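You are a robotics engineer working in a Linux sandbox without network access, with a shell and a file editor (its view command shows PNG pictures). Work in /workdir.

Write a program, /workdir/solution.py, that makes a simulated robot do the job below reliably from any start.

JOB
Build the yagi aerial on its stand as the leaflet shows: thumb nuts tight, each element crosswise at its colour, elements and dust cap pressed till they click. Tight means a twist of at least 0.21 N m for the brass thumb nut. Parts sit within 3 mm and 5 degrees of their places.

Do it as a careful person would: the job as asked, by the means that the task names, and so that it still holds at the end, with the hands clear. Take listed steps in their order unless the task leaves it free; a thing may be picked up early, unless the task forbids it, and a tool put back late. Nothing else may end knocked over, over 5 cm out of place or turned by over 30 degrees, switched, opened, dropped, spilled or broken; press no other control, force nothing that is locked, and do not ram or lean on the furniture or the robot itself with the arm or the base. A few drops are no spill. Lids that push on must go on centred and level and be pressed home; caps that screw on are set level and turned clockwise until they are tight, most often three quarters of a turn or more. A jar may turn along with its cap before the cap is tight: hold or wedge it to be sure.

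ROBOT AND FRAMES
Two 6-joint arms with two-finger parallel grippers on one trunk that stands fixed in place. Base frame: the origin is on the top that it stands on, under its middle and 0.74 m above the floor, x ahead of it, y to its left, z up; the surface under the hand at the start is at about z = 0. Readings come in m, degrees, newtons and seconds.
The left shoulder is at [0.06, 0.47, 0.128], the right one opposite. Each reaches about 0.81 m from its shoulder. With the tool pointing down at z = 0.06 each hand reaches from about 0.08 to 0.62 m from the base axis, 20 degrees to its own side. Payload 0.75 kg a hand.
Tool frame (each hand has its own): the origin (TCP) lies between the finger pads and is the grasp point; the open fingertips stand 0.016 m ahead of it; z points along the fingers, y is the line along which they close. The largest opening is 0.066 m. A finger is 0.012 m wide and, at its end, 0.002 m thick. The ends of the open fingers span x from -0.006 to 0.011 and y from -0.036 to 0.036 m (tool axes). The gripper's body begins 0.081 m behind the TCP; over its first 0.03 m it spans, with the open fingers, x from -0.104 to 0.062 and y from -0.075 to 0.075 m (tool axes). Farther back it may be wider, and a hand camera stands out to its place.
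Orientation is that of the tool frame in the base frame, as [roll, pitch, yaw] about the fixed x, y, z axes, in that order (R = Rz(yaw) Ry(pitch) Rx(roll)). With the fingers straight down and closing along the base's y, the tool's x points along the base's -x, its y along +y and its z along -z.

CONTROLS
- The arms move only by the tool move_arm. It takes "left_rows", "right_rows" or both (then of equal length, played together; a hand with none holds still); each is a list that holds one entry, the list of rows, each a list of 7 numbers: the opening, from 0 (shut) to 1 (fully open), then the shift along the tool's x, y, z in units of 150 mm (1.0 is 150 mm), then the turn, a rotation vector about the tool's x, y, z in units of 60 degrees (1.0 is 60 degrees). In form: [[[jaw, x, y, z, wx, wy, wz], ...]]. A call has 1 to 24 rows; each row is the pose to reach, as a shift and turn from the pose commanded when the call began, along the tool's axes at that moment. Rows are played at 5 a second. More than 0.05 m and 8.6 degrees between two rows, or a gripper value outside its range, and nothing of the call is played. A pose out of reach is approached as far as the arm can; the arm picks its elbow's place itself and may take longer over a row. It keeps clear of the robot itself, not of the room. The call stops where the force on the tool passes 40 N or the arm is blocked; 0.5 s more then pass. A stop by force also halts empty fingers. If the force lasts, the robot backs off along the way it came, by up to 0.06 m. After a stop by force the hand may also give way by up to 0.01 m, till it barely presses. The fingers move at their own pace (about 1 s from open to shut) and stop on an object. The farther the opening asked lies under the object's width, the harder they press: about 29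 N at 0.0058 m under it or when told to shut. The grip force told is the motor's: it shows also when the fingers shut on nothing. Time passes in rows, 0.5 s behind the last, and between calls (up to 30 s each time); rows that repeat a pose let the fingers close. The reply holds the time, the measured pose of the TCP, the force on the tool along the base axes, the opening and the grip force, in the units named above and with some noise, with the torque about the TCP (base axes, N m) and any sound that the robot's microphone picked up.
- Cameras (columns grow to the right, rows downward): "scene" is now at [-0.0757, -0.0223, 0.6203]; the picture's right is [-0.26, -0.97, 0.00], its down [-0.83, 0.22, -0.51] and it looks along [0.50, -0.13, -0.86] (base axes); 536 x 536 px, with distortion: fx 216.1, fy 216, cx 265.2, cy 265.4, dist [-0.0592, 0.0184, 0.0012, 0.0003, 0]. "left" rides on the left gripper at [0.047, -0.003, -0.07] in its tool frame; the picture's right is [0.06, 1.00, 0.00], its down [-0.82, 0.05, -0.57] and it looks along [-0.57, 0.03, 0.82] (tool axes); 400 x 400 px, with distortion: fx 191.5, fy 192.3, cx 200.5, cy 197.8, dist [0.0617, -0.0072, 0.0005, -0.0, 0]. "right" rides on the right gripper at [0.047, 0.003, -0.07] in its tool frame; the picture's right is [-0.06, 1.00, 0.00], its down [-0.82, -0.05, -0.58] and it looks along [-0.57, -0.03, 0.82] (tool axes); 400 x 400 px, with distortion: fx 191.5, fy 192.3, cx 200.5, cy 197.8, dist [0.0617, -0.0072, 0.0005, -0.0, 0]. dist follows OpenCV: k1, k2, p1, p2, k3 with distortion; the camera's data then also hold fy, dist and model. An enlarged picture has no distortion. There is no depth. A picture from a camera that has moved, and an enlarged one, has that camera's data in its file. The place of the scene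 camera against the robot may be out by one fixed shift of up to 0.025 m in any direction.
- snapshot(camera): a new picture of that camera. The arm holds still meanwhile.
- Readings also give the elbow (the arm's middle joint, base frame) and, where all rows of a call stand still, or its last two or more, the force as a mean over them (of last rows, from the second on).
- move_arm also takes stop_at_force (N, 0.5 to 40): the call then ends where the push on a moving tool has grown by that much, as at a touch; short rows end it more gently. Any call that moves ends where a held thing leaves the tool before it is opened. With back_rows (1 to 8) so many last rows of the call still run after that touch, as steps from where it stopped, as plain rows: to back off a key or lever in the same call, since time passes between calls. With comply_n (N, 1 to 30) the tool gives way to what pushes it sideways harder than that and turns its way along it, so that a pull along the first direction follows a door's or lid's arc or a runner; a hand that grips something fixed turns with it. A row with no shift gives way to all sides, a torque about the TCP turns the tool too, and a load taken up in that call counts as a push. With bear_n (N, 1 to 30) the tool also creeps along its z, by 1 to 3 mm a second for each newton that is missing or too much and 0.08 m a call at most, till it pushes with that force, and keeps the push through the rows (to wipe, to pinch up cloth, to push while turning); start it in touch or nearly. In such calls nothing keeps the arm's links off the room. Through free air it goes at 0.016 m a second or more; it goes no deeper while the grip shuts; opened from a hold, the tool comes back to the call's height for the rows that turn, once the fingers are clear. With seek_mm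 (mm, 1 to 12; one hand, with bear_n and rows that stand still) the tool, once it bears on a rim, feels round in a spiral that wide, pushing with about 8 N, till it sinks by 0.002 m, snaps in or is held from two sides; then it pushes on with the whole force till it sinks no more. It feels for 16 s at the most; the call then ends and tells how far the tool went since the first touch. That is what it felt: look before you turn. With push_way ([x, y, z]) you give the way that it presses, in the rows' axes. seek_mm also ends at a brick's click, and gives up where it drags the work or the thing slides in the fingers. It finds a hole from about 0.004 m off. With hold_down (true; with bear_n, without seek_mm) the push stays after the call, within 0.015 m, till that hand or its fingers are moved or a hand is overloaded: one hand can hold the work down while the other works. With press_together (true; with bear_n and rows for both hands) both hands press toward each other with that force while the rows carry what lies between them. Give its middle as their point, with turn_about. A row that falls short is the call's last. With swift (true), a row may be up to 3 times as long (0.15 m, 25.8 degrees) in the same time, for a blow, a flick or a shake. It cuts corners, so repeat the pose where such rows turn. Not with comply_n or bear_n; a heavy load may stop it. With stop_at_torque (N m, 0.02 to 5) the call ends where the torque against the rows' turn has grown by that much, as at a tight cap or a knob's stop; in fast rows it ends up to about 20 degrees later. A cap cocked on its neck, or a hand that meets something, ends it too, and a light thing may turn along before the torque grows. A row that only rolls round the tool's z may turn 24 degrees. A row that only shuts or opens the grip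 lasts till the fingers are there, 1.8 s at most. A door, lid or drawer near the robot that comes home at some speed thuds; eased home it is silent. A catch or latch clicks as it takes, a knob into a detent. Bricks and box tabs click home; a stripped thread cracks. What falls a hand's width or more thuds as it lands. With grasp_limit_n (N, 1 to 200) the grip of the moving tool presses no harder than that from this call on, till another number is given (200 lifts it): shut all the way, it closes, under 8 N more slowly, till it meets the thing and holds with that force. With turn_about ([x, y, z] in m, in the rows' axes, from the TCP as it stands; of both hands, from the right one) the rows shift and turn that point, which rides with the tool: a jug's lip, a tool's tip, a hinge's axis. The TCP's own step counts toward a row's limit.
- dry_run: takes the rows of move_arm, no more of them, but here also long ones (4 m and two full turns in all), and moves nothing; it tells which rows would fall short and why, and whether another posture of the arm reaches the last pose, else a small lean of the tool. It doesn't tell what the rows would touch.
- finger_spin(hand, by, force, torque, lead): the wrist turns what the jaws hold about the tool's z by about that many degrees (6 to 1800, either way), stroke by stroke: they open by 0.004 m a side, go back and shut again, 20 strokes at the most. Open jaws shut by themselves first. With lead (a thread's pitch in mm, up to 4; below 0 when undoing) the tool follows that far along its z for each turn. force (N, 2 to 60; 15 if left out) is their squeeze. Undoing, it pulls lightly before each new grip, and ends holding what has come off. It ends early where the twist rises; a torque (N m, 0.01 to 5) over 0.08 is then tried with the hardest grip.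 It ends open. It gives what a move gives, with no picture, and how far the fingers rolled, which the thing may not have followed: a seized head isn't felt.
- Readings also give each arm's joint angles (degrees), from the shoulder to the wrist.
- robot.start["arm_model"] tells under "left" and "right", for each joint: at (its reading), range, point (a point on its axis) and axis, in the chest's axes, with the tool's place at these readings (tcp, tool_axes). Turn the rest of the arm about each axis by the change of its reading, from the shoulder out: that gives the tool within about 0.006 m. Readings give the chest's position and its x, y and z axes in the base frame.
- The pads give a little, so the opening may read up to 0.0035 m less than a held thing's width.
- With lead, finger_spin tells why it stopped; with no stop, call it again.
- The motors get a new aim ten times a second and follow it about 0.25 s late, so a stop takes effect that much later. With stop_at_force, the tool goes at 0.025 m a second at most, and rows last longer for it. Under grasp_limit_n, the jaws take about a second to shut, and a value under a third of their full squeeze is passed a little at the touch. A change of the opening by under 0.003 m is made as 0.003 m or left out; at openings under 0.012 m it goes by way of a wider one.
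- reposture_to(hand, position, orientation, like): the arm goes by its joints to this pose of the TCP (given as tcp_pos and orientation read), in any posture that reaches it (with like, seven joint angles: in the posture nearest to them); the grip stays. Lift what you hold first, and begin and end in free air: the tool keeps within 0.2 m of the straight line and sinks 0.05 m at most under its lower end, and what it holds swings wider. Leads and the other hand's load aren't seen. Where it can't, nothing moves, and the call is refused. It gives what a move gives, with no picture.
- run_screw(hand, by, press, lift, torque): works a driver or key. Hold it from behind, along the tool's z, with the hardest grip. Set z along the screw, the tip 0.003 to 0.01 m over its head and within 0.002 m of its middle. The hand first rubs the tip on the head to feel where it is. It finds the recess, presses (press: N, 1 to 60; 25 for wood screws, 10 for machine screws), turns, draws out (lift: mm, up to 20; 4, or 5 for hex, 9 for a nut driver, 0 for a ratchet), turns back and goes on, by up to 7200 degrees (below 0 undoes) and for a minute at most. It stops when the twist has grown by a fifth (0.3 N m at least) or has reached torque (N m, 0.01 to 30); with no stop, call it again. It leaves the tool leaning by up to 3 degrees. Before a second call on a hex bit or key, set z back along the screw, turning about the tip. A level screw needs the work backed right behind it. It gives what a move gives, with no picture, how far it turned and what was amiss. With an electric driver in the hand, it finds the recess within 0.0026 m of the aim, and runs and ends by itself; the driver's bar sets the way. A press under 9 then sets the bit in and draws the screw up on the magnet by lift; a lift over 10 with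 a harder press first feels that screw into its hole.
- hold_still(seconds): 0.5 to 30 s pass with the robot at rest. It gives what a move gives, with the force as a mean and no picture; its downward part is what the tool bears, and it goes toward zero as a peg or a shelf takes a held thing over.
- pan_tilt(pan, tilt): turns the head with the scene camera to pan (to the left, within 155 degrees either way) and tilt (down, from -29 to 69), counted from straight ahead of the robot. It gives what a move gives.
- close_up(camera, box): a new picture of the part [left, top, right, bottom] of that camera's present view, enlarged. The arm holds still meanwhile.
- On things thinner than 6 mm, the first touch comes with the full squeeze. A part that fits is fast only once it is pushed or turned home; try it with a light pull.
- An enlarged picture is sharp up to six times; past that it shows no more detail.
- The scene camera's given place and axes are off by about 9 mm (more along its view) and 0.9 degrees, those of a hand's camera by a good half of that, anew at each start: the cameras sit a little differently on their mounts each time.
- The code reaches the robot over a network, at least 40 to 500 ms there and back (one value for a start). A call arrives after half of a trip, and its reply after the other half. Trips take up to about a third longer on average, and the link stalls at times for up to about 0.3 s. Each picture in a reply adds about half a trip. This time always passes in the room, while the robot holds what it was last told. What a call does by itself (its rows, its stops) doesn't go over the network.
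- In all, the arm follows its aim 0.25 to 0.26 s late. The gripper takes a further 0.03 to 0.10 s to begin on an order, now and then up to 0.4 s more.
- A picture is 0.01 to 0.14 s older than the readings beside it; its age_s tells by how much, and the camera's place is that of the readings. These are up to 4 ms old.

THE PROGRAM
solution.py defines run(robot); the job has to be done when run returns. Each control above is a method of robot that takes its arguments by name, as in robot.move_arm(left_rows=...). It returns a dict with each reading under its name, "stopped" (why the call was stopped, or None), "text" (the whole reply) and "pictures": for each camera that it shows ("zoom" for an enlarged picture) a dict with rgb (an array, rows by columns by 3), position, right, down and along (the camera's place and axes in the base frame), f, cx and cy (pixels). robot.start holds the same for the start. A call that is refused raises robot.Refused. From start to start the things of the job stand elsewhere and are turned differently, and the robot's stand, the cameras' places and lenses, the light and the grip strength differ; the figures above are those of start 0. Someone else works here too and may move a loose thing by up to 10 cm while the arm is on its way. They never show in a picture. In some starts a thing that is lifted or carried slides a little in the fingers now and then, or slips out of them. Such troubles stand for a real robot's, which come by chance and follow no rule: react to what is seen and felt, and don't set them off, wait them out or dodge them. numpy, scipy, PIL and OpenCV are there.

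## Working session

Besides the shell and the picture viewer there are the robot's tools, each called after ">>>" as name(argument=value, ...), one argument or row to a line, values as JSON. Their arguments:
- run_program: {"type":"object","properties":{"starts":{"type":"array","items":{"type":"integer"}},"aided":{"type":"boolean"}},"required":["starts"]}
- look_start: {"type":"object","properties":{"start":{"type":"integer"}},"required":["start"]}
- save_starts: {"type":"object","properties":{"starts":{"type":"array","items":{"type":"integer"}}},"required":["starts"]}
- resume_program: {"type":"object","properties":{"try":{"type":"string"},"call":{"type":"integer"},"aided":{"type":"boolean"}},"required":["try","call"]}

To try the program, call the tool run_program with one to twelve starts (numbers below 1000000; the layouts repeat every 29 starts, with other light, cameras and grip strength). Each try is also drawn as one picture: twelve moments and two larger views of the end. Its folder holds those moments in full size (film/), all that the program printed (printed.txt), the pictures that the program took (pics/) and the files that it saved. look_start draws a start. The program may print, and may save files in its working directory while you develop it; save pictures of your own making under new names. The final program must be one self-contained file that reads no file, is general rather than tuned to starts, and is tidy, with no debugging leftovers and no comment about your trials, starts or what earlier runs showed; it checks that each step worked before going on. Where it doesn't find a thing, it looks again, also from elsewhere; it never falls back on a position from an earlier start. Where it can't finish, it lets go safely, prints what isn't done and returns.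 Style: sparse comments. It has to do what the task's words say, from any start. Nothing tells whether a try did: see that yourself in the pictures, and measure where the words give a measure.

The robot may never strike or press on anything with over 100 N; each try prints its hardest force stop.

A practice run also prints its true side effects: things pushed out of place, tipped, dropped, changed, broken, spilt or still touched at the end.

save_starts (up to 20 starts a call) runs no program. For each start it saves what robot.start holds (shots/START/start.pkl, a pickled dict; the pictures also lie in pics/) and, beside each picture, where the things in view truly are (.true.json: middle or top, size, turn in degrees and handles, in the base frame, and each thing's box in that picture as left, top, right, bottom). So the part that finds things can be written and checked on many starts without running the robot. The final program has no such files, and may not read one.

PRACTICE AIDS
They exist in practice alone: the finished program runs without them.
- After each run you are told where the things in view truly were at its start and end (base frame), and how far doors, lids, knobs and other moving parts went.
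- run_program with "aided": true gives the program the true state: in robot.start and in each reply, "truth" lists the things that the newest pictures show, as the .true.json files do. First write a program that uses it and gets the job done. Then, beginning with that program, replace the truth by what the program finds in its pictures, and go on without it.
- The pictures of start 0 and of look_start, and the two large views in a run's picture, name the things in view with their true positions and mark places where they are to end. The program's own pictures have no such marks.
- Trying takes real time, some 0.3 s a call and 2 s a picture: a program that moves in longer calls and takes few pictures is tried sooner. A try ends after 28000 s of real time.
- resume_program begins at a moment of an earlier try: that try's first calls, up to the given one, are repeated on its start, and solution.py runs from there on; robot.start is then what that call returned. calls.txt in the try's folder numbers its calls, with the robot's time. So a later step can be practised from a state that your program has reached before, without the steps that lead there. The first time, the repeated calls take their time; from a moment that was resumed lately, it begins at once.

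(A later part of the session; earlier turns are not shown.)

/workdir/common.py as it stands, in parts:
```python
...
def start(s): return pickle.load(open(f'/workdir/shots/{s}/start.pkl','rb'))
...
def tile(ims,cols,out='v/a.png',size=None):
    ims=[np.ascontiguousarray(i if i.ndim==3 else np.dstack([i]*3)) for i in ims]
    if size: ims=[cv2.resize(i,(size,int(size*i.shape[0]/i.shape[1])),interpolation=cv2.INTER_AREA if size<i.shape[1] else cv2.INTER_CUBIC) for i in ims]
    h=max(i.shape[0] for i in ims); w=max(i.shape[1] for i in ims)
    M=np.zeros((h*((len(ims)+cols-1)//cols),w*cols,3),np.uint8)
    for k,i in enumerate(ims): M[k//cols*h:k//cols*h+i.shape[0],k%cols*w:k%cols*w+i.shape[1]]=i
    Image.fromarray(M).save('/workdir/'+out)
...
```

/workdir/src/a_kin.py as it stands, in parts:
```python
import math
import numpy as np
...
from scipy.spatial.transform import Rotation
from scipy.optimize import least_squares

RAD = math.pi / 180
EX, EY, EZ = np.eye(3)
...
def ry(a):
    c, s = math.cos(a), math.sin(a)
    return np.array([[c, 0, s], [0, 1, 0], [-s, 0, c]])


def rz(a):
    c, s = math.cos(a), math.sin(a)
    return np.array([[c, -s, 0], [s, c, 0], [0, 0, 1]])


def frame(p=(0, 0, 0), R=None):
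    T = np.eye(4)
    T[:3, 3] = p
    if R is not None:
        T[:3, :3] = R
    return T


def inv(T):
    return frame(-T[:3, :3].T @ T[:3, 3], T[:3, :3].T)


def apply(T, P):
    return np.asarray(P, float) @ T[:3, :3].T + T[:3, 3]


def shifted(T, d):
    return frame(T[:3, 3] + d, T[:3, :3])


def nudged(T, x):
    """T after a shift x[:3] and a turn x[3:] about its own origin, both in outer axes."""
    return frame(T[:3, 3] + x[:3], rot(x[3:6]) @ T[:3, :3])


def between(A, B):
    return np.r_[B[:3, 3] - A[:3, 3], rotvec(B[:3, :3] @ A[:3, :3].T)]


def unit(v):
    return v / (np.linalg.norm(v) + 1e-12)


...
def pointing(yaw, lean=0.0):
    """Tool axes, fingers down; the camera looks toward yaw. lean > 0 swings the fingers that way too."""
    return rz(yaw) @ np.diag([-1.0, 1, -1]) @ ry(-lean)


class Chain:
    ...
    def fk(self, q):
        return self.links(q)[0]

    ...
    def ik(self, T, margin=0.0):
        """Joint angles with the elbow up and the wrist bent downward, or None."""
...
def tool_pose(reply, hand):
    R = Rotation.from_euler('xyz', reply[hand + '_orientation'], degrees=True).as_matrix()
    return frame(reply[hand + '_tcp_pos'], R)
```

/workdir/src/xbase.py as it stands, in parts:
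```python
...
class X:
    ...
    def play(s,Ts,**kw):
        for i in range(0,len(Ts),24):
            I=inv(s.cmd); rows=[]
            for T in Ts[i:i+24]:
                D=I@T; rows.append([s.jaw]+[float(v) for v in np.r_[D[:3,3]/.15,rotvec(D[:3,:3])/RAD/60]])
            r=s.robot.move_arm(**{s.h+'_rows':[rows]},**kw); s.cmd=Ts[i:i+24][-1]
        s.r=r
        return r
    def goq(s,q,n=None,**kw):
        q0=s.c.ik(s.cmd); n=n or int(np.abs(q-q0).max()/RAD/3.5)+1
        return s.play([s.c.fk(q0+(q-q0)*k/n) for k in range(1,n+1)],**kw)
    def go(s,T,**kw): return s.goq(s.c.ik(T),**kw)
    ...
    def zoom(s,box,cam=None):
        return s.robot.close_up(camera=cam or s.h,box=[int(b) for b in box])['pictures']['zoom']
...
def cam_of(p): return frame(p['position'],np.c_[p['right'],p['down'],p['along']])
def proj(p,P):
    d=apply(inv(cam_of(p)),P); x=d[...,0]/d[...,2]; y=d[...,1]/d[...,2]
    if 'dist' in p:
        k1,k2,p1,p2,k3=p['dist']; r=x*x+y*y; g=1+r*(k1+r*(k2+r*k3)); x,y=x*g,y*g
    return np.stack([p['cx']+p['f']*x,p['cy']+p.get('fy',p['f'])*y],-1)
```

View /workdir/v/a.png

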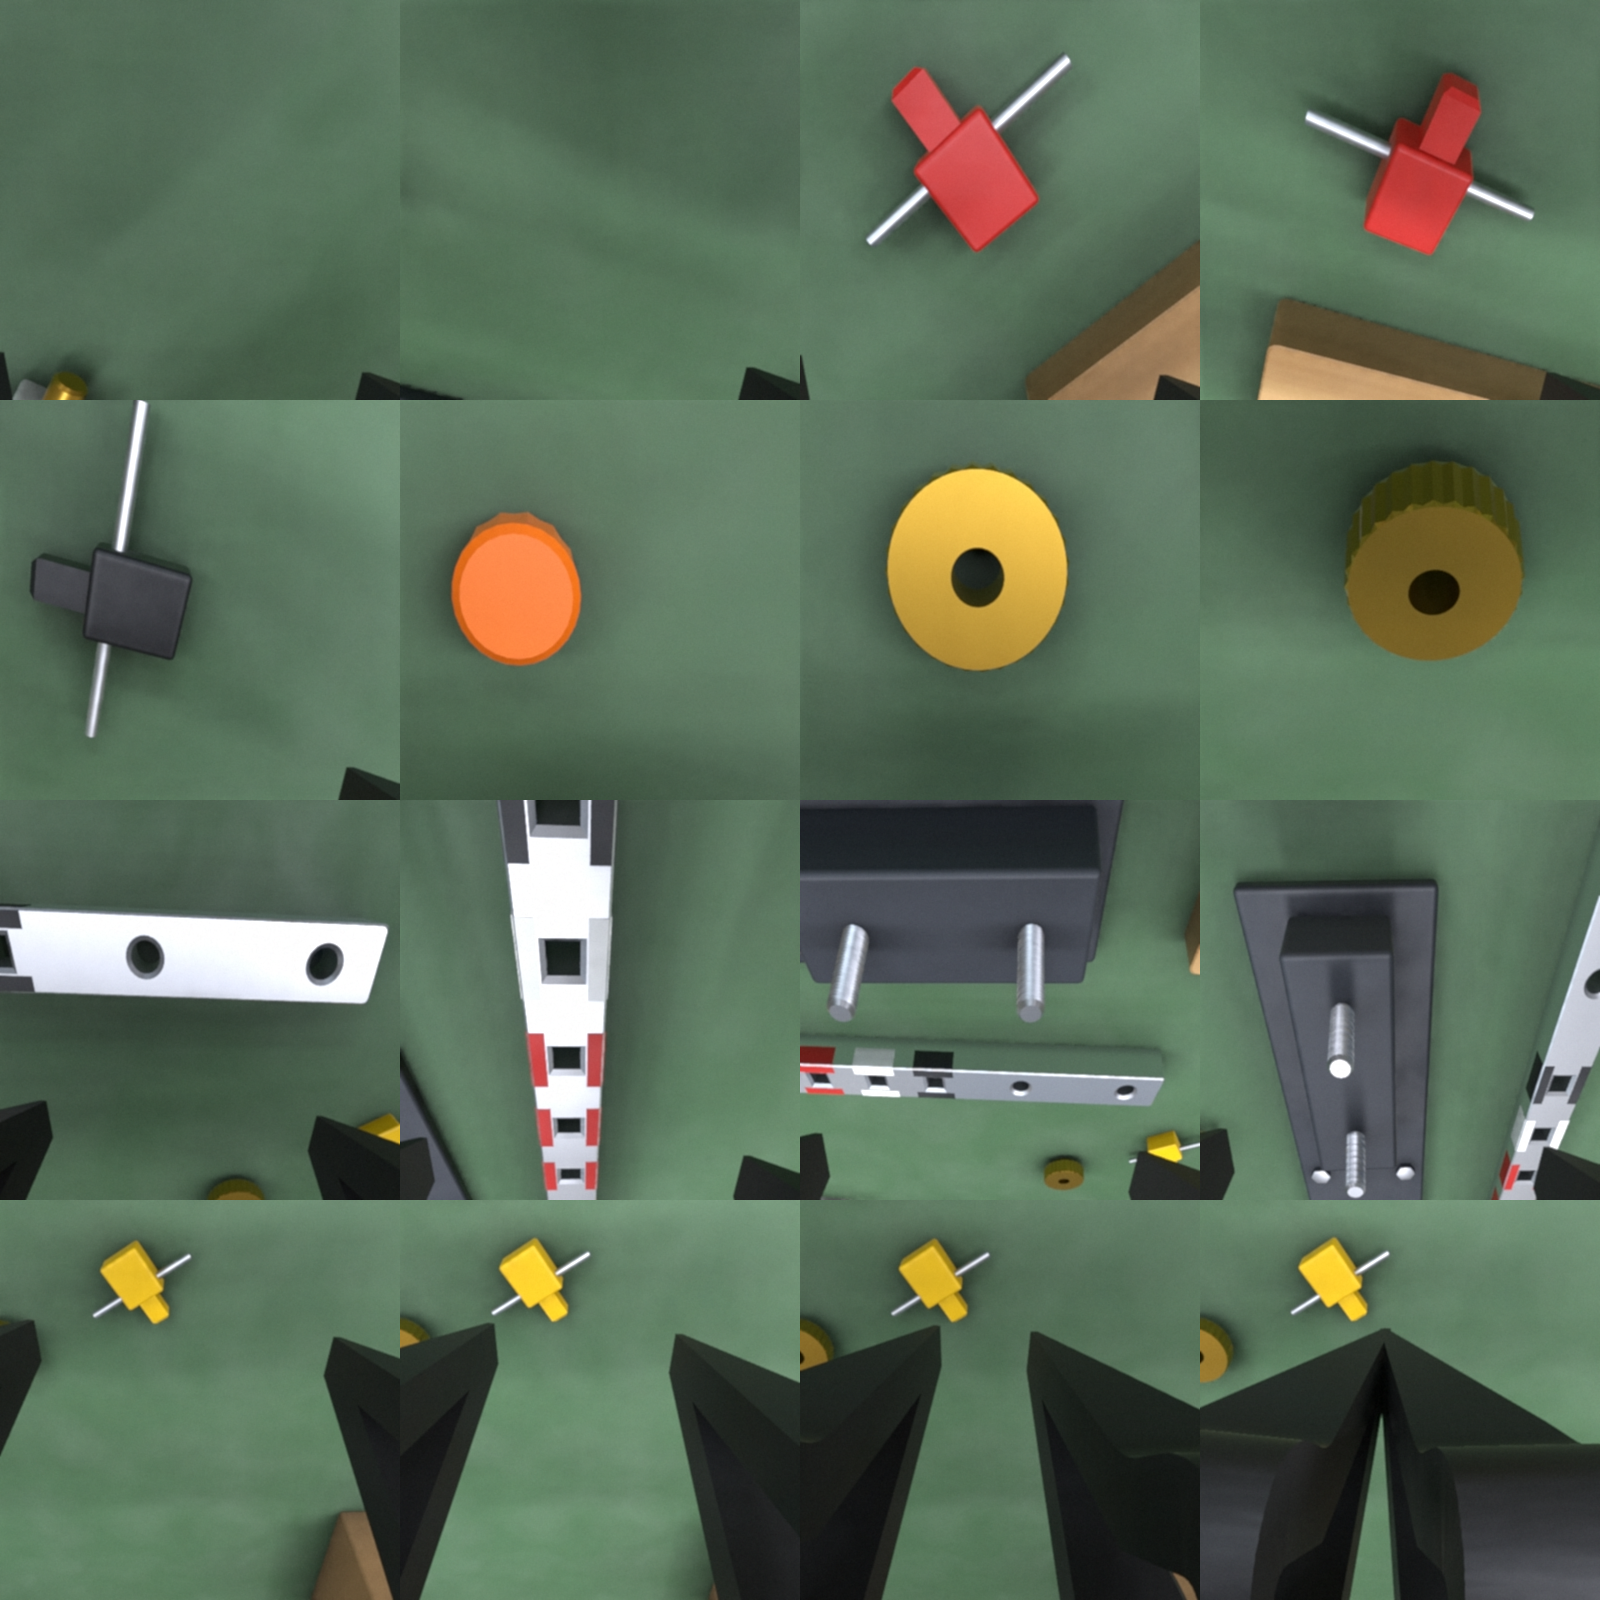

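```bash
cd /workdir; cat >> common.py <<'EOF'
def loadpic(path):
    p={k:(np.array(v) if isinstance(v,list) else v) for k,v in json.load(open(path+'.json')).items()}
    p['rgb']=np.array(Image.open(path+'.png').convert('RGB')); return p
def hit(p,uv,z):
    uv=np.array(uv,float); d=p['along']+np.outer((uv[...,0]-p['cx'])/p['f'],p['right'])+np.outer((uv[...,1]-p['cy'])/p['f'],p['down'])
    return p['position']+d*((z-p['position'][2])/d[:,2])[:,None]
EOF
python3 -c "
from common import *
b1,b2,p1,p2=[loadpic(f'runs/004_start1/pics/{k:03d}_zoom') for k in (6,7,8,9)]
def S(n,p,uv,z): 
    P=hit(p,np.array(uv,float).reshape(-1,2),z)[:,:2]*1e3; print(n,P.round(1).tolist()); return P
A=S('boom end',b1,[[81,149],[64,177]],.02); B=S('boom end2',b2,[[430,250],[428,283]],.02)
S('round',b1,[[99,165],[191,181]],.02)
S('sq',b1,[[266,192],[317,200],[368,208],[420,217],[472,225]],.02)
S('sq',b2,[[20,203],[73,211],[128,219],[183,228],[238,236],[293,245],[349,253],[405,262]],.02)
S('plate',b1,[[56,388],[535,450],[535,329]],.008)
S('plate2',b2,[[0,298],[0,417],[535,361],[535,484]],.008)
S('plate3',p2,[[48,209],[51,331]],.008)
S('bolts',b1,[[340,316],[313,396]],.011); S('bolts',b2,[[495,369],[498,456]],.011)
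for z in (.033,.038,.043):
    S(f'block{z}',b1,[[93,274],[64,327],[245,349],[266,292]],z); S(' studs',b1,[[112,303],[215,316]],z); S(' rest',b2,[[354,337],[413,343],[411,402],[351,396]],z)
S('block foot',b1,[[77,359],[258,379]],.008); S('rest foot',b2,[[345,427],[405,433]],.008)
for z in (.07,.075,.08): S('stud top',b1,[[93,267],[201,280]],z)
S('rack',p1,[[105,50],[42,137],[380,179],[421,88]],.02); S('holes',p1,[[98,95],[153,102],[207,108],[261,115],[316,122],[371,129]],.02)
"; cat runs/009_start1/pics/*.json | head -c 300; ls runs/009_start1/pics | head
```

```text
boom end [[380.3, 411.0], [359.2, 412.5]]
boom end2 [[355.0, -82.8], [334.0, -81.9]]
round [[370.3, 395.9], [366.2, 338.9]]
sq [[364.3, 293.7], [362.6, 263.2], [361.0, 232.9], [358.8, 202.2], [357.2, 172.0]]
sq [[356.0, 141.3], [354.6, 111.4], [353.4, 80.8], [351.5, 50.3], [350.3, 20.2], [348.4, -9.7], [347.3, -39.8], [345.5, -69.7]]
plate [[234.1, 368.2], [232.7, 113.2], [302.5, 126.5]]
plate2 [[302.0, 142.5], [234.0, 128.6], [301.6, -138.8], [233.7, -135.9]]
plate3 [[303.2, -148.7], [233.6, -146.6]]
bolts [[294.8, 232.0], [246.0, 232.5]]
bolts [[292.5, -117.6], [244.6, -117.9]]
block0.033 [[290.1, 362.3], [256.7, 364.3], [256.6, 267.1], [291.3, 267.2]]
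 studs [[274.0, 345.2], [273.5, 288.9]]
 rest [[288.7, -43.3], [289.2, -72.7], [256.5, -72.1], [255.8, -43.1]]
block0.038 [[287.1, 359.3], [254.0, 361.4], [253.9, 265.0], [288.4, 265.0]]
 studs [[271.2, 342.5], [270.7, 286.6]]
 rest [[285.8, -42.8], [286.3, -71.9], [253.8, -71.4], [253.2, -42.7]]
block0.043 [[284.2, 356.4], [251.4, 358.5], [251.2, 262.9], [285.5, 262.9]]
 studs [[268.4, 339.7], [267.9, 284.3]]
 rest [[282.9, -42.3], [283.4, -71.2], [251.2, -70.7], [250.5, -42.2]]
block foot [[252.1, 364.2], [253.3, 265.1]]
rest foot [[251.6, -43.2], [252.3, -72.9]]
stud top [[272.4, 342.4], [272.1, 285.9]]
stud top [[269.4, 339.4], [269.1, 283.4]]
stud top [[266.4, 336.5], [266.2, 281.0]]
rack [[301.0, 599.8], [241.0, 600.6], [240.7, 402.6], [300.2, 405.4]]
holes [[271.2, 585.8], [270.9, 552.1], [271.2, 519.6], [270.8, 487.0], [270.5, 454.2], [270.3, 421.5]]
{"position": [0.2438, 0.2986, 0.4233], "right": [-0.0606, 0.9981, 0.0062], "down": [0.8192, 0.0462, 0.5716], "along": [0.5703, 0.0397, -0.8205], "f": 191.5, "cx": 200.5, "cy": 197.8, "fy": 192.3, "dist": [0.0617, -0.0072, 0.0005, -0.0, 0], "model": "radial", "age_s": 0.041}{"position": [0.3492, -0.4000_left.json
000_left.png
000_right.json
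000_right.png
000_scene.json
000_scene.png
005_left.json
005_left.png
006_zoom.json
006_zoom.png
```

```bash
cd /workdir; cat > src/b_fit.py <<'EOF'


class View:
    """An undistorted picture with the camera's pose in some frame."""

    def __init__(self, pic, pose):
        self.rgb, self.pose = pic['rgb'], pose
        self.f, self.c = float(pic['f']), np.array([pic['cx'], pic['cy']], float)
        self.h, self.w = self.rgb.shape[:2]
        self.soft = cv2.GaussianBlur(self.rgb.astype(np.float32), (0, 0), 0.9)

    @property
    def eye(self):
        return self.pose[:3, 3]

    def project(self, P):
        Q = (np.asarray(P, float) - self.eye) @ self.pose[:3, :3]
        return self.c + self.f * Q[..., :2] / np.maximum(Q[..., 2:], 1e-3)

    def ray(self, uv):
        n = (np.asarray(uv, float) - self.c) / self.f
        return np.concatenate([n, np.ones_like(n[..., :1])], -1) @ self.pose[:3, :3].T

    def on_level(self, uv, z):
        d = self.ray(uv)
        return self.eye + d * ((z - self.eye[2]) / d[..., 2:])

    def inside(self, uv, rim=2):
        return (uv[..., 0] > rim) & (uv[..., 1] > rim) & (uv[..., 0] < self.w - 1 - rim) & (uv[..., 1] < self.h - 1 - rim)

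    def sample(self, uv, image=None):
        uv = np.asarray(uv, np.float32)
        flat = uv.reshape(len(uv), -1, 2)
        image = self.soft if image is None else image
        got = cv2.remap(image, flat[..., 0], flat[..., 1], cv2.INTER_LINEAR, borderMode=cv2.BORDER_REPLICATE)
        return got.reshape(uv.shape[:-1] + image.shape[2:])


def camera_pose(pic):
    U, _, V = np.linalg.svd(np.c_[pic['right'], pic['down'], pic['along']])
    return frame(pic['position'], U @ V)


class Solid:
    """A convex body."""

    def __init__(self, corners):
        self.corners = np.asarray(corners, float)
        self.planes = np.unique(ConvexHull(self.corners).equations.round(7), axis=0)

    def moved(self, T):
        s = copy.copy(self)
        s.corners = apply(T, self.corners)
        n = self.planes[:, :3] @ T[:3, :3].T
        s.planes = np.c_[n, self.planes[:, 3] - n @ T[:3, 3]]
        return s

    def distance(self, P):
        return (P @ self.planes[:, :3].T + self.planes[:, 3]).max(-1)

    def hides(self, eye, P, grow=-0.0003):
        a = self.planes[:, :3] @ eye + self.planes[:, 3] - grow
        b = P @ self.planes[:, :3].T + self.planes[:, 3] - grow
        t = a / np.where(np.abs(a - b) < 1e-12, 1e-12, a - b)
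        enter = np.where((a > 0) & (b <= 0), t, 0).max(1)
        leave = np.where((a <= 0) & (b > 0), t, 1).min(1)
        return (enter < leave) & ~((a > 0) & (b > 0)).any(1)


def block(lo, hi):
    return Solid([[x, y, z] for x in (lo[0], hi[0]) for y in (lo[1], hi[1]) for z in (lo[2], hi[2])])


def across(axis):
    u = unit(np.cross(axis, EX if abs(axis[0]) < 0.9 else EY))
    return u, np.cross(axis, u)


class Shape:
    """Edge samples and convex bodies of a rigid part, in its own frame."""

    def __init__(self, step):
        self.step, self.rows, self.solids, self.table = step, [], [], None

    def edge(self, a, b, n1, n2, r=0.0, side=0, weight=1.0, count=None):
        a, b = np.array(a, float), np.array(b, float)
        count = count or max(2, round(np.linalg.norm(b - a) / self.step))
        for t in (np.arange(count) + 0.75) / (count + 0.5):
            self.rows.append([*(a + t * (b - a)), *unit(b - a), *n1, *n2, r, side, weight])

    def box(self, lo, hi, r=0.0, top=True, bottom=True, weight=1.0):
        self.solids.append(block(lo, hi))
        ends = np.array([np.add(lo, r), np.subtract(hi, r)])
        axes = np.eye(3)
        for k in range(3):
            i, j = (k + 1) % 3, (k + 2) % 3
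            for si in (0, 1):
                for sj in (0, 1):
                    level = si if i == 2 else sj if j == 2 else None
                    if (level == 1 and not top) or (level == 0 and not bottom):
                        continue
                    a, b = ends[0].copy(), ends[1].copy()
                    a[i] = b[i] = ends[si, i]
                    a[j] = b[j] = ends[sj, j]
                    self.edge(a, b, axes[i] * (2 * si - 1), axes[j] * (2 * sj - 1), r, weight=weight)

    def ring(self, centre, axis, radius, lean=0.0, count=16, weight=1.0):
        """The rim of a face that looks along axis; lean is the slope of the wall beside it (radius < 0: a hole)."""
        u, v = across(axis)
        for a in np.arange(count) * 2 * math.pi / count:
            out = u * math.cos(a) + v * math.sin(a)
            wall = unit(out * np.sign(radius) + lean * np.asarray(axis))
            self.rows.append([*(centre + out * abs(radius)), *np.cross(axis, out), *axis, *wall, 0, 0, weight])

    def rod(self, a, b, r, ends=(True, True), count=8, weight=1.0):
        a, b = np.array(a, float), np.array(b, float)
        axis = unit(b - a)
        for side in (-1, 1):
            self.edge(a, b, axis, axis, r, side, weight)
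        for p, n, shown in ((a, -axis, ends[0]), (b, axis, ends[1])):
            if shown:
                self.ring(p, n, r, count=count, weight=weight)
        u, v = across(axis)
        rim = [r * (u * math.cos(t) + v * math.sin(t)) for t in np.arange(10) * math.pi / 5]
        self.solids.append(Solid([p + d for p in (a, b) for d in rim]))

    def seen(self, eye):
        """Points, tangents, outward normals (zero off the outline) and weights of the edges seen from eye."""
        if self.table is None:
            self.table = np.array(self.rows)
        P, tangent, n1, n2 = (self.table[:, k:k + 3] for k in (0, 3, 6, 9))
        r, side, weight = self.table[:, 12:].T
        v = eye - P
        v /= np.linalg.norm(v, axis=1)[:, None]
        f1, f2 = (n1 * v).sum(1), (n2 * v).sum(1)
        outline = ((f1 > 0.1) != (f2 > 0.1)) | (side != 0)
        out = np.cross(tangent, v)
        facing = np.linalg.norm(out, axis=1)
        out /= facing[:, None] + 1e-9
        mid = n1 + n2
        mid /= np.linalg.norm(mid, axis=1)[:, None] + 1e-9
        out *= np.where(side != 0, side, np.sign((out * mid).sum(1)))[:, None]
        P = P + r[:, None] * np.where(outline[:, None], out, mid)
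        keep = np.flatnonzero(((f1 > 0.1) | (f2 > 0.1) | (side != 0)) & (facing > 0.25))
        for solid in self.solids:
            keep = keep[~solid.hides(eye, P[keep])]
        return P[keep], tangent[keep], (out * outline[:, None])[keep], weight[keep], keep


class Trace:
    """The edges of a shape as one view should show them."""

    def __init__(self, view, shape, T, covers=()):
        P, tangent, out, weight, index = shape.seen(apply(inv(T), view.eye))
        W = apply(T, P)
        keep = np.flatnonzero(view.inside(view.project(W)) & ((W - view.eye) @ view.pose[:3, 2] > 0.015))
        for solid in covers:
            keep = keep[~solid.hides(view.eye, W[keep], 0.0008)]
        self.view, self.P, self.weight, self.index = view, P[keep], weight[keep], index[keep]
        W, out = W[keep], out[keep] @ T[:3, :3].T
        self.uv = view.project(W)
        d = view.project(W + 1e-4 * tangent[keep] @ T[:3, :3].T) - self.uv
        self.along = d / (np.linalg.norm(d, axis=1)[:, None] + 1e-12)
        self.normal = self.along[:, ::-1] * [1, -1]
        self.outline = out.any(1)
        flip = ((view.project(W + 1e-4 * out) - self.uv) * self.normal).sum(1) < 0
        self.normal[flip] *= -1

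    def search(self, reach, paint=None):
        """Keeps the three strongest steps of colour across each edge."""
        s = np.arange(-reach - 2, reach + 3.0)
        line = self.uv[:, None] + s[None, :, None] * self.normal[:, None]
        profile = sum(self.view.sample(line + k * self.along[:, None]) for k in (-1.5, 0, 1.5)) / 3
        step = np.linalg.norm(profile[:, 2:] - profile[:, :-2], axis=2)
        a, b, c = step[:, :-2], step[:, 1:-1], step[:, 2:]
        power = np.where((b > a) & (b >= c) & (b > 3), b / (b + 14), 0)
        power *= (0.3 + 0.7 * b / (b.max(1, keepdims=True) + 1e-6))
        if paint is not None:
            drop = self.view.sample(line - 2.5 * self.normal[:, None], paint) - self.view.sample(line + 2.5 * self.normal[:, None], paint)
            power *= np.where(self.outline[:, None], 1 + 0.9 * drop[:, 2:-2], 1)
        place = s[2:-2] + 0.5 * (a - c) / np.minimum(a - 2 * b + c, -1e-6)
        best = np.argsort(-power, axis=1)[:, :3]
        self.power = np.take_along_axis(power, best, 1)
        self.found = np.where(self.power > 0, np.take_along_axis(place, best, 1), 0) + (self.uv * self.normal).sum(1)[:, None]

    def misses(self, T, spread):
        """Weighted distances (px) to the matched steps, and their slope with the pose."""
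        view, W = self.view, apply(T, self.P)
        Q = (W - view.eye) @ view.pose[:3, :3]
        n = Q[:, :2] / Q[:, 2:]
        d = self.found - ((view.c + view.f * n) * self.normal).sum(1)[:, None]
        w = self.power * np.exp(-0.5 * (d / spread) ** 2)
        total = w.sum(1)
        miss = (w * d).sum(1) / (total + 1e-9)
        g = (np.c_[self.normal, -(n * self.normal).sum(1)] * (view.f / Q[:, 2:])) @ view.pose[:3, :3].T
        return miss, total / (total + 0.15) * self.weight, np.c_[g, np.cross(W - T[:3, 3], g)]


class Fit:
    def __init__(self, T, info, score, count):
        self.T, self.info, self.score, self.count = T, info, score, count

    def spread(self):
        return np.sqrt(np.diag(np.linalg.inv(self.info + 1e-3 * np.eye(6))))


def doubt(shift, turn, R=None):
    """Information matrix of a pose known to shift (m) and turn (degrees), along the axes R."""
    info = np.diag(np.r_[np.broadcast_to(shift, 3), np.broadcast_to(turn, 3) * RAD] ** -2.0)
    if R is not None:
        B = np.kron(np.eye(2), R)
        info = B @ info @ B.T
    return info


def fit_shape(views, shape, T, prior, covers=(), reaches=(12, 7, 4), paint=None, anchor=None):
    """Moves the shape until its edges lie on those of the pictures."""
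    anchor = T if anchor is None else anchor
    for reach in reaches:
        traces = [t for t in (Trace(v, shape, T, covers) for v in views) if len(t.P) > 3]
        if not traces:
            return Fit(T, np.zeros((6, 6)), 0.0, 0)
        for t in traces:
            t.search(reach, paint)
        for spread in (0.55 * reach, 0.4 * reach, 0.3 * reach, 0.25 * reach):
            miss, w, J = (np.concatenate(x) for x in zip(*(t.misses(T, spread) for t in traces)))
            scaled = w / (4 * max(spread, 1.0) ** 2)
            info = (J * scaled[:, None]).T @ J
            T = nudged(T, np.linalg.solve(info + prior, J.T @ (scaled * miss) + prior @ between(T, anchor)))
    return Fit(T, info, w.sum() / sum(t.weight.sum() for t in traces), len(w))


def slide(view, shape, T, reach, covers=(), stride=2):
    """Shifts the shape across the view to where most of its edges meet steps of colour."""
    t = Trace(view, shape, T, covers)
    if len(t.P) < 8:
        return T, 0.0
    pick = np.linspace(0, len(t.P) - 1, min(len(t.P), 260)).astype(int)
    soft = cv2.GaussianBlur(view.soft, (0, 0), 0.8 * stride)
    gx, gy = cv2.Sobel(soft, -1, 1, 0), cv2.Sobel(soft, -1, 0, 1)
    tensor = np.dstack([(gx * gx).sum(2), (gx * gy).sum(2), (gy * gy).sum(2)])
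    tensor /= tensor[..., :1] + tensor[..., 2:] + (40.0 / stride) ** 2
    tensor = np.pad(tensor, ((reach, reach), (reach, reach), (0, 0)))
    votes = 0
    for (u, v), (a, b), w in zip(t.uv[pick].round().astype(int), t.normal[pick], t.weight[pick]):
        patch = tensor[v:v + 2 * reach + 1:stride, u:u + 2 * reach + 1:stride]
        votes = votes + w * (patch @ np.array([a * a - 0.3, 2 * a * b, b * b - 0.3], np.float32))
    v, u = np.unravel_index(np.argmax(votes), votes.shape)
    depth = np.median((apply(T, t.P) - view.eye) @ view.pose[:3, 2])
    step = (np.array([u, v]) * stride - reach) * depth / view.f
    return shifted(T, view.pose[:3, :2] @ step), votes[v, u] / t.weight[pick].sum()
EOF
sed -i 's/^import math$/import copy\nimport math/; s/^from scipy.optimize import least_squares/from scipy.optimize import least_squares\nfrom scipy.spatial import ConvexHull/' src/a_kin.py
cat > src/c_parts.py <<'EOF'


MM = 0.001
DIM = dict(w=18., h=20., t=12., peg=8., pl=13., ch=1.5, rod=1.25, rz=4., r=.6, rl=54.,
           stud2=56., sock=101., hole=4.3, mouth=5.8, bore=4.4, cs=5.6, mark=9., mw=6.5, end=15., md=12.,
           pw=35., p0=-22., p1=490., pz=8., b0=-20., b1=76., bw=17., bz=38., r0=383., r1=413., rw=16., sz=75., sr=4., bolt1=109., bolt2=458., bolty=24.)


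def element_shape(D):
    """Origin under the body, z toward the head, y along the rod."""
    s = Shape(1.3 * MM)
    t, w, h, p, pl, ch = (D[k] * MM for k in ('t', 'w', 'h', 'peg', 'pl', 'ch'))
    s.box([-t / 2, -w / 2, 0], [t / 2, w / 2, h], D['r'] * MM)
    s.box([-p / 2, -p / 2, ch - pl], [p / 2, p / 2, 0], top=False, bottom=False)
    for k in range(4):
        n, u = rz(k * math.pi / 2)[:, :2].T
        slope = unit(n - EZ)
        s.edge((n - u) * p / 2 + EZ * (ch - pl), (n + u) * p / 2 + EZ * (ch - pl), n, slope, count=4)
        s.edge((n - u) * (p / 2 - ch) - EZ * pl, (n + u) * (p / 2 - ch) - EZ * pl, -EZ, slope, count=4)
    for side in (-1, 1):
        s.rod([0, side * w / 2, D['rz'] * MM], [0, side * D['rl'] * MM / 2, D['rz'] * MM], D['rod'] * MM, (False, True), weight=0.6)
    return s


def boom_shape(D):
    """Origin on the top face at the outer stud hole, x toward the far end."""
    s = Shape(5 * MM)
    s.box([-D['end'] * MM, -11 * MM, -20 * MM], [(490 - D['end']) * MM, 11 * MM, 0], 0.5 * MM)
    for x in (0, D['stud2'] * MM):
        s.ring(EX * x, EZ, -D['cs'] * MM, 1.0)
        s.ring(EX * x - EZ * (D['cs'] - D['bore']) * MM, EZ, -D['bore'] * MM, count=12, weight=0.5)
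    for k in range(13):
        c = EX * (D['sock'] + 30 * k) * MM
        m, h = D['mouth'] * MM, D['hole'] * MM
        for j in range(4):
            n, u = rz(j * math.pi / 2)[:, :2].T
            slope = unit(EZ - n)
            s.edge(c + (n - u) * m, c + (n + u) * m, EZ, slope, count=4, weight=0.7 if j % 2 == 0 else 0.2)
            s.edge(c + (n - u) * h - EZ * (m - h), c + (n + u) * h - EZ * (m - h), slope, -n, count=4, weight=0.7)
        for side in (-1, 1):
            a, y0, y1 = D['mark'] * MM, side * D['mw'] * MM, side * 11 * MM
            w = 0.3 if k == 1 else 1.0
            s.edge(c + [-a, y0, 0], c + [a, y0, 0], EZ, EZ, count=4, weight=w * .5)
            for e in (-a, a):
                s.edge(c + [e, y0, 0], c + [e, y1, 0], EZ, EZ, count=2, weight=w)
                s.edge(c + [e, y1, 0], c + [e, y1, -D['md'] * MM], side * EY, side * EY, count=3, weight=w)
    return s


def stand_shape(D):
    """Origin on the bench under the outer stud, x toward the rest block."""
    s = Shape(5 * MM)
    G = {k: v * MM for k, v in D.items()}
    s.box([G['p0'], -G['pw'], 0], [G['p1'], G['pw'], G['pz']], 1 * MM)
    s.box([G['b0'], -G['bw'], G['pz']], [G['b1'], G['bw'], G['bz']], 1 * MM)
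    s.box([G['r0'], -G['rw'], G['pz']], [G['r1'], G['rw'], G['bz']], 1 * MM)
    s.step = 2.5 * MM
    for x in (0, G['stud2']):
        s.rod([x, 0, G['bz']], [x, 0, G['sz']], G['sr'], count=12, weight=1.5)
    for x in (G['bolt1'], G['bolt2']):
        for y in (-G['bolty'], G['bolty']):
            s.ring(np.array([x, y, G['pz'] + 3 * MM]), EZ, 4.6 * MM, count=12)
    return s
EOF
cat > dev.py <<'EOF'
from common import *
for f in ('a_kin','b_fit','c_parts'): exec(open(f'/workdir/src/{f}.py').read())
def draw(view,items,scale=2,covers=()):
    im=cv2.resize(view.rgb,None,fx=scale,fy=scale,interpolation=cv2.INTER_CUBIC)
    for shape,T in items:
        t=Trace(view,shape,T,covers)
        for uv,a in zip(t.uv,t.along):
            p=(uv+.5)*scale-.5
            cv2.line(im,tuple(((p-a*2)*16).astype(int)),tuple(((p+a*2)*16).astype(int)),(255,0,255),1,cv2.LINE_AA,4)
    return im
def lying(x,y,z,yaw):
    return frame([x,y,z],rz(yaw)@ry(math.pi/2))
def fit_dims(items,builder,D,names,rounds=(6,4,3),prior=None,sig=1.5):
    """items: list of [view,T,extraD]"""
    D=dict(D); D0=dict(D)
    for reach in rounds:
        tr=[]
        for it in items:
            sh=builder({**D,**it[2]}); it[1]=fit_shape([it[0]],sh,it[1],doubt(.03,4) if prior is None else prior,reaches=(reach,)).T
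            t=Trace(it[0],sh,it[1]); t.search(reach); tr.append(t)
        n=len(names); N=n+6*len(items)
        H=np.zeros((N,N)); g=np.zeros(N)
        for k,(it,t) in enumerate(zip(items,tr)):
            miss,w,J=t.misses(it[1],reach*.4); eye=apply(inv(it[1]),it[0].eye)
            Jd=np.zeros((len(miss),n))
            for j,nm in enumerate(names):
                P,_,_,_,idx=builder({**D,**it[2],nm:D[nm]+1e-3}).seen(eye)
                m={i:p for i,p in zip(idx,P)}; P2=np.array([m.get(i,p) for i,p in zip(t.index,t.P)])
                dd=(P2-t.P)/1e-3; dd[np.linalg.norm(dd,axis=1)>.005]=0
                Jd[:,j]=((dd@it[1][:3,:3].T)*J[:,:3]).sum(1)
            F=np.zeros((len(miss),N)); F[:,:n]=Jd; F[:,n+6*k:n+6*k+6]=J
            H+=(F*w[:,None]).T@F; g+=F.T@(w*miss)
            H[n+6*k:n+6*k+6,n+6*k:n+6*k+6]+=doubt(.03,4)
        H[:n,:n]+=np.eye(n)/sig**2
        x=np.linalg.solve(H,g)
        for j,nm in enumerate(names): D[nm]+=x[j]
        for k,it in enumerate(items): it[1]=nudged(it[1],x[n+6*k:n+6*k+6])
    sd=np.sqrt(np.diag(np.linalg.inv(H)))
    print({nm:(round(float(D[nm]),2),round(float(sd[j]),2)) for j,nm in enumerate(names)})
    return D
EOF
cat > t.py <<'EOF'
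from dev import *
import time
o=pickle.load(open('runs/009_start1/out.pkl','rb'))
items=[]
for k,P,rl in ((2,(.208,.415),54),(3,(.208,.415),54),(4,(.158,.598),66),(12,(.47,.429),51)):
    v=View(o[k]['z'],camera_pose(o[k]['z'])); sh=element_shape({**DIM,'rl':rl})
    t0=time.time();c=[]
    for yaw in range(0,360,10):
        T,s=slide(v,sh,lying(*P,.006,yaw*RAD),150,stride=4); c.append((s,yaw,T))
    c.sort(key=lambda x:-x[0]); 
    fs=[fit_shape([v],sh,x[2],doubt(.02,5),reaches=(16,10,6,4)) for x in c[:4]]; f=max(fs,key=lambda f:f.score)
    print(k,[(round(x[0],2),x[1]) for x in c[:4]],[round(x.score,2) for x in fs],f.T[:3,3]*1e3,f.spread()*[1e3,1e3,1e3,57,57,57],time.time()-t0)
    items.append([v,f.T,{'rl':rl}])
D=fit_dims(items,element_shape,DIM,['w','h','t','peg','pl','ch','rod','rz'],(8,6,5,4,4,3))
tile([draw(i[0],[(element_shape({**D,**i[2]}),i[1])]) for i in items],2,size=700)
EOF
python3 t.py
```

```text
2 [(np.float64(0.52), 0), (np.float64(0.41), 10), (np.float64(0.34), 180), (np.float64(0.3), 90)] [np.float64(0.67), np.float64(0.67), np.float64(0.32), np.float64(0.37)] [193.51 411.8    4.63] [0.08 0.14 0.52 1.67 1.46 0.25] 0.6778028011322021
3 [(np.float64(0.57), 0), (np.float64(0.34), 350), (np.float64(0.34), 10), (np.float64(0.32), 90)] [np.float64(0.66), np.float64(0.56), np.float64(0.6), np.float64(0.32)] [199.36 418.72   1.05] [0.22 0.12 0.53 0.54 0.72 0.25] 0.7547037601470947
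4 [(np.float64(0.46), 110), (np.float64(0.38), 120), (np.float64(0.31), 290), (np.float64(0.28), 300)] [np.float64(0.65), np.float64(0.65), np.float64(0.37), np.float64(0.25)] [171.01 577.39   2.73] [0.13 0.09 0.6  1.28 0.78 0.22] 0.7395327091217041
12 [(np.float64(0.51), 210), (np.float64(0.5), 220), (np.float64(0.34), 200), (np.float64(0.33), 120)] [np.float64(0.77), np.float64(0.77), np.float64(0.76), np.float64(0.42)] [466.71 423.42   4.74] [0.41 0.21 1.25 1.36 1.25 0.46] 0.7810752391815186
{'w': (17.75, 0.07), 'h': (20.43, 0.08), 't': (11.4, 0.21), 'peg': (8.16, 0.05), 'pl': (12.19, 0.07), 'ch': (1.14, 0.06), 'rod': (0.71, 0.02), 'rz': (4.7, 0.05)}
```

View /workdir/v/a.png

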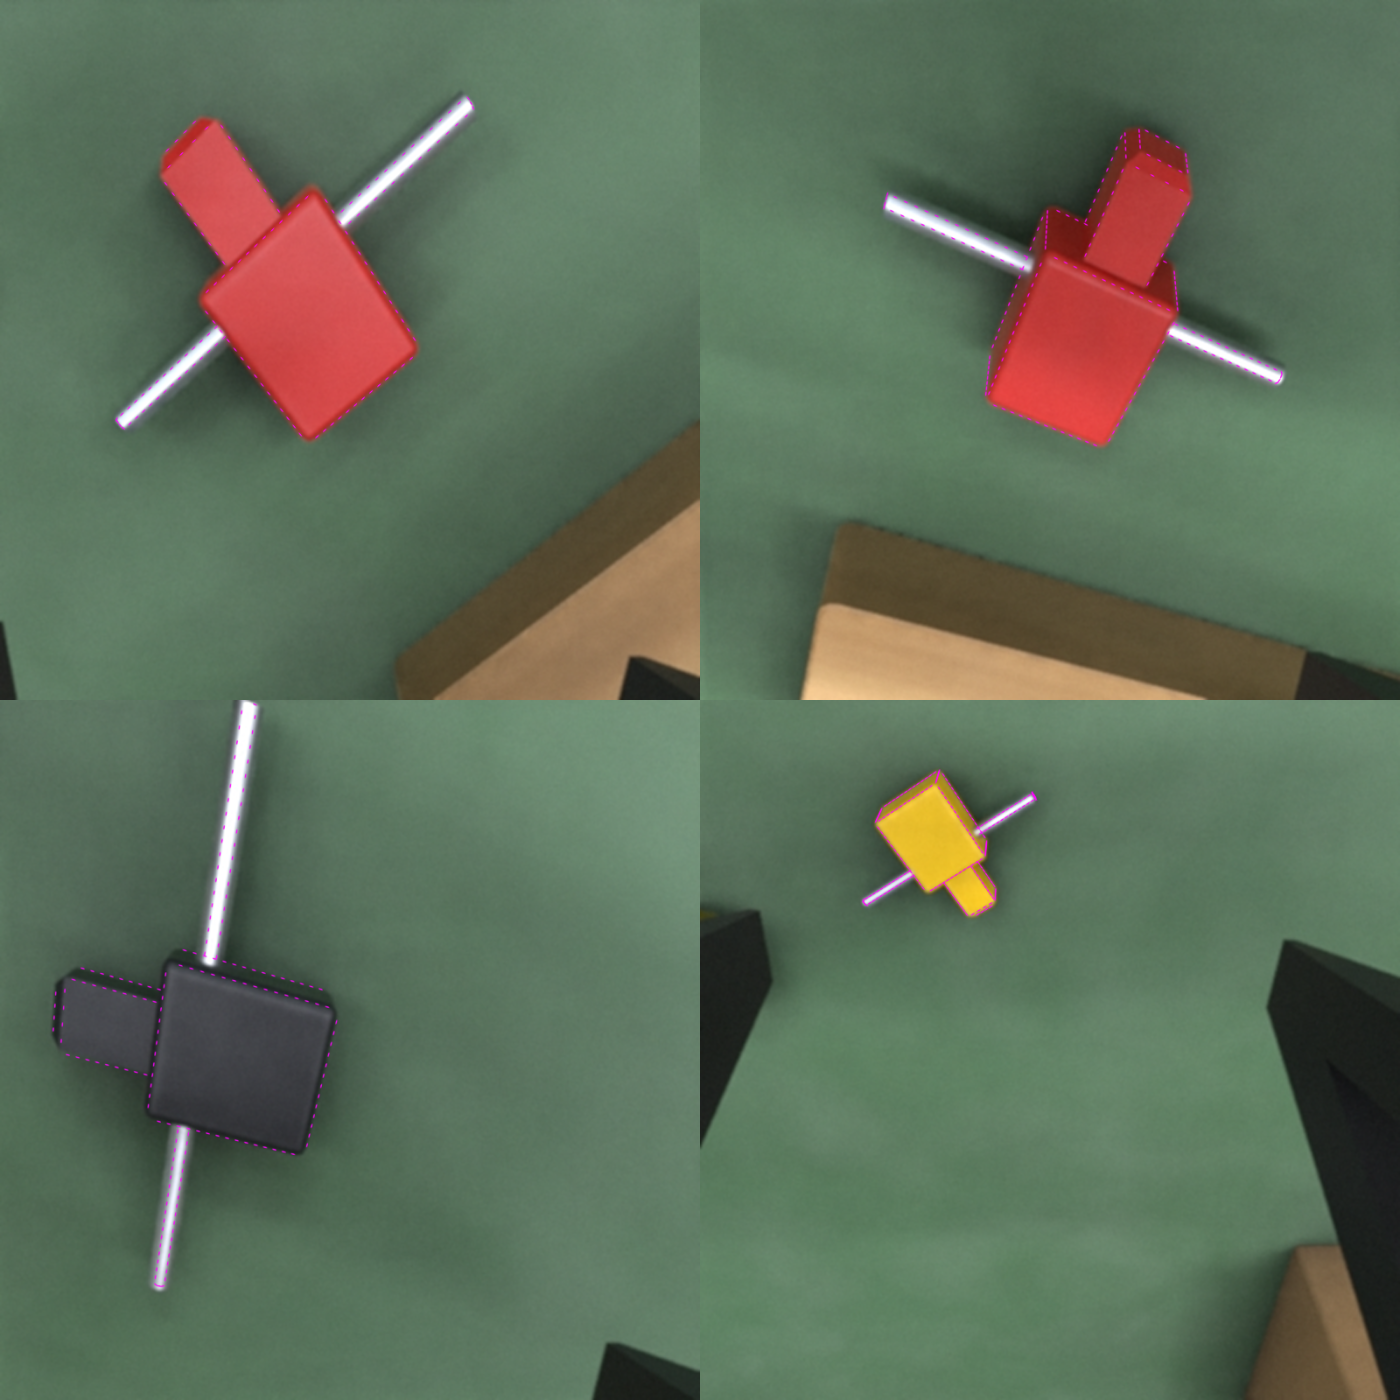

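```bash
cd /workdir; cat > t.py <<'EOF'
from dev import *
o=pickle.load(open('runs/009_start1/out.pkl','rb'))
ims=[]
for k in (12,13,14):
    s=o[k]['s']; print(o[k]['r']['left_gripper_width'])
    K=np.array([[s['f'],0,s['cx']],[0,s['fy'],s['cy']],[0,0,1]])
    K2=np.array([[380,0,400],[0,380,200],[0,0,1.]])
    m1,m2=cv2.initUndistortRectifyMap(K,s['dist'],None,K2,(800,620),cv2.CV_32FC1)
    im=cv2.remap(s['rgb'],m1,m2,cv2.INTER_CUBIC)
    im=(255*(im/255.)**.5).astype(np.uint8)
    for x in range(0,800,100): cv2.line(im,(x,0),(x,8),(255,255,0)); 
    ims.append(im)
tile(ims[::2],2)
EOF
python3 t.py
```

```text
0.066
0.04
0.02
```

View /workdir/v/a.png

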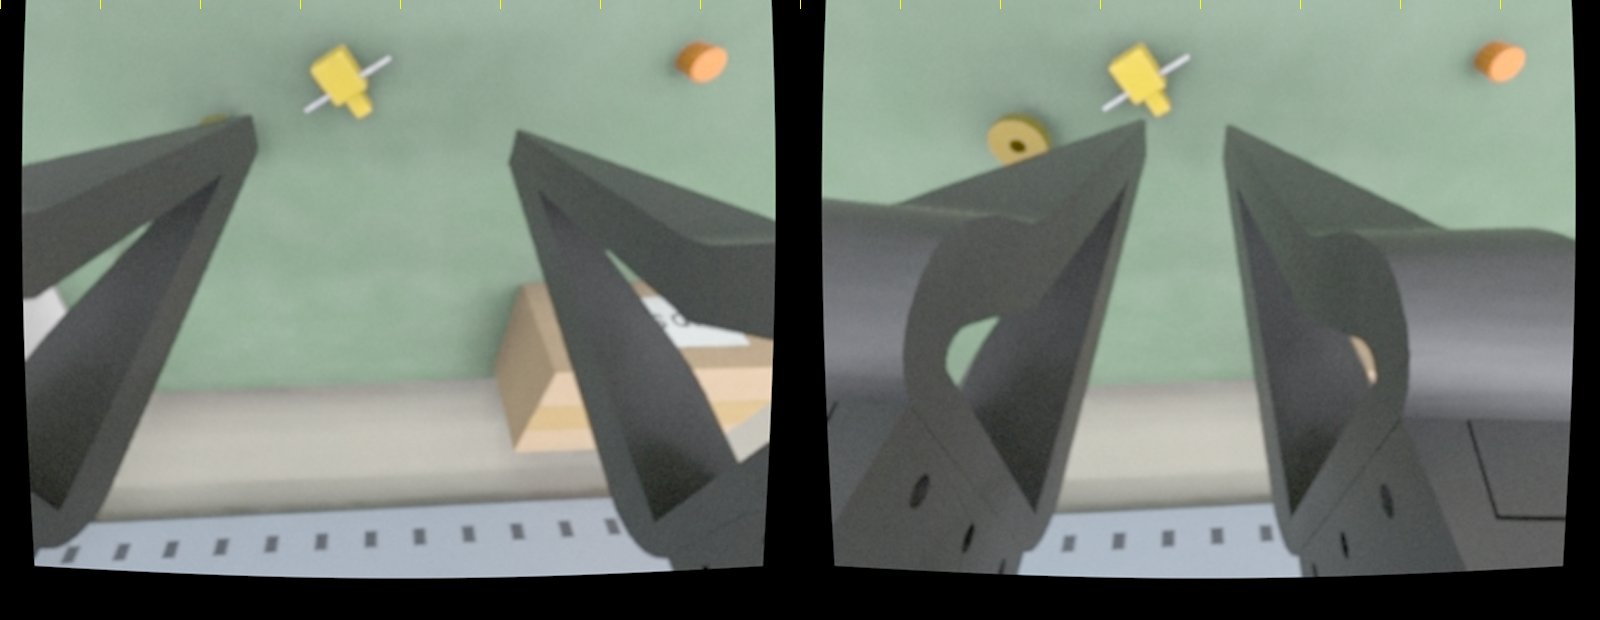

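```bash
cd /workdir; cat > t.py <<'EOF'
from dev import *
o=pickle.load(open('runs/009_start1/out.pkl','rb'))
X=inv(tool_pose(o[12]['r'],'left'))@camera_pose(o[12]['s'])
print(X[:3,3]*1e3)
def tri(obs):
    def res(p):
        out=[]
        for (u,v),w,sg in obs:
            P=np.array([p[0],sg*(p[1]+w/2)+p[3],p[2]])*1e-3; Q=apply(inv(X),P); out+=list(np.array([400,200])+380*Q[:2]/Q[2]-[u,v])
        return out+[p[3]*.05]
    r=least_squares(res,[0,0,0,0]); return r.x,np.abs(r.fun).max().round(1)
for n,a,b,c,d in (('tip near',(251,116),(517,130),(344,121),(427,126)),('tip far',(258,149),(510,162),(346,151),(424,156)),('apex',(220,176),(540,191),(327,183),(438,189)),('inner',(60,510),(656,521),(237,513),(492,516)),('faredge',(99,518),(618,524),(254,524),(477,524))):
    print(n,*tri([(a,66,-1),(b,66,1),(c,20,-1),(d,20,1)]))
print('bend',*tri([((700,243),66,1),((512,238),20,1),((238,221),20,-1)]))
print('outer',*tri([((776,221),66,1),((648,229),20,1),((102,204),20,-1)]))
EOF
python3 t.py
```

```text
[ 47.64  -2.54 -70.81]
tip near [ 8.12  0.44 18.34 -3.64] 0.5
tip far [-0.67  0.32 18.2  -3.39] 1.5
apex [ 1.94  2.22 -0.54 -3.53] 1.6
inner [-16.98   7.22 -53.42  -3.23] 1.4
faredge [-27.71   7.33 -51.47  -3.35] 3.4
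bend [ 19.02   6.07 -36.39  -3.5 ] 2.7
outer [  8.66  36.26 -19.38  -3.14] 9.5
```

```bash
cd /workdir; cat > src/x1.py <<'EOF'
def run(robot):
    A={h:X(robot,h) for h in('left','right')}
    out=[]; rng=np.random.default_rng(1); things={}
    def strip(r): return {k:v for k,v in r.items() if k not in('text','pictures')}
    def note(r):
        tr=r.get('truth') or []
        if isinstance(tr,dict): tr=tr.get('things',[])
        for t in tr: things[(t['name'],tuple(t.get('centre',t.get('top',()))))]=t
    note(robot.start)
    boom=[t for t in things.values() if t['name']=='aerial boom'][0]
    park={'left':frame([.16,.72,.3],pointing(70*RAD)),'right':frame([.16,-.72,.3],pointing(-70*RAD))}
    for h,a in A.items(): a.go(shifted(a.cmd,[0,0,max(0,.25-a.cmd[2,3])])); a.go(park[h])
    for pan in (25,0,-25):
        r=robot.pan_tilt(pan=pan,tilt=56)
        s=robot.snapshot(camera='scene'); note(s); s=s['pictures']['scene']
        for P in {25:[(.2,.5),(.48,.5)],0:[(.2,0),(.48,0),(.3,.2),(.3,-.2)],-25:[(.2,-.5),(.48,-.5)]}[pan]:
            uv=proj(s,np.array([*P,0])); size=s['f']*.7; b=np.clip(uv-size/2,0,536-size)
            z=robot.close_up(camera='scene',box=[int(v) for v in (*b,*(b+size))]); note(z)
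            out.append(dict(name='scene',s=s,z=z['pictures']['zoom'],r=strip(r)))
    for h,a in A.items():
        sg=1 if h=='left' else -1
        a.go(frame([.25,sg*.35,.2],pointing(0)))
        for j in (1,.6,.3):
            a.jaw=j; a.play([a.cmd]); r=robot.hold_still(seconds=.5)
            out.append(dict(name='jaw',h=h,z=a.zoom([110,100,290,280]),r=strip(r)))
        a.jaw=1
        XC=inv(tool_pose(robot.start,h))@cam_of(robot.start['pictures'][h])
        n=0
        while n<26:
            P=np.array([rng.uniform(.29,.36),boom['centre'][1]+rng.uniform(-.22,.25),.02])
            R=pointing(rng.uniform(-180,180)*RAD,rng.choice([0,0,-35,20,45])*RAD)
            T=frame([0,0,0],R); T[:3,3]=P-apply(T@XC,np.array([0,-.5,1])*rng.uniform(.16,.26))
            q=a.c.ik(T,.1)
            if q is None or q[4]<.35 or abs(q[3])>1.6 or not .1<T[2,3]<.25 or not .17<T[0,3]<.42 or (T[0,3]-.2*T[0,2])>.45 or (T[0,3]-.2*T[0,2])<.17: continue
            if np.abs(q-a.c.ik(a.cmd)).max()>2.2: continue
            q0=a.c.ik(a.cmd)
            if min(a.c.fk(q0+(q-q0)*t)[2,3] for t in np.linspace(0,1,10))<.1: continue
            n+=1
            a.goq(q,n=int(np.abs(q-q0).max()/RAD/3.5)+2); r=robot.hold_still(seconds=.5)
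            z=robot.close_up(camera=h,box=[70,0,330,260]); note(z)
            out.append(dict(name='cal',h=h,z=z['pictures']['zoom'],r=strip(r),cmd=a.cmd))
        a.go(frame([.25,sg*.35,.25],pointing(0))); a.go(park[h])
    pickle.dump(out,open('out.pkl','wb')); pickle.dump(things,open('things.pkl','wb'))
EOF
sed -i 's/n=n or int(np.abs(q-q0).max()\/RAD\/3.5)+1/n=n or 1; n=max(n,int(s.need(q0,q))+1)/' src/xbase.py
cat >> src/xbase.py <<'EOF'
def _need(s,q0,q):
    Ts=[s.c.fk(q0+(q-q0)*t) for t in np.linspace(0,1,11)]
    D=np.array([between(a,b) for a,b in zip(Ts,Ts[1:])])
    return 10*max(np.linalg.norm(D[:,:3],axis=1).max()/.045,np.linalg.norm(D[:,3:],axis=1).max()/RAD/8.2)
X.need=_need
EOF
cat src/a_kin.py src/xbase.py src/x1.py > solution.py
```

```text
(no output)
```

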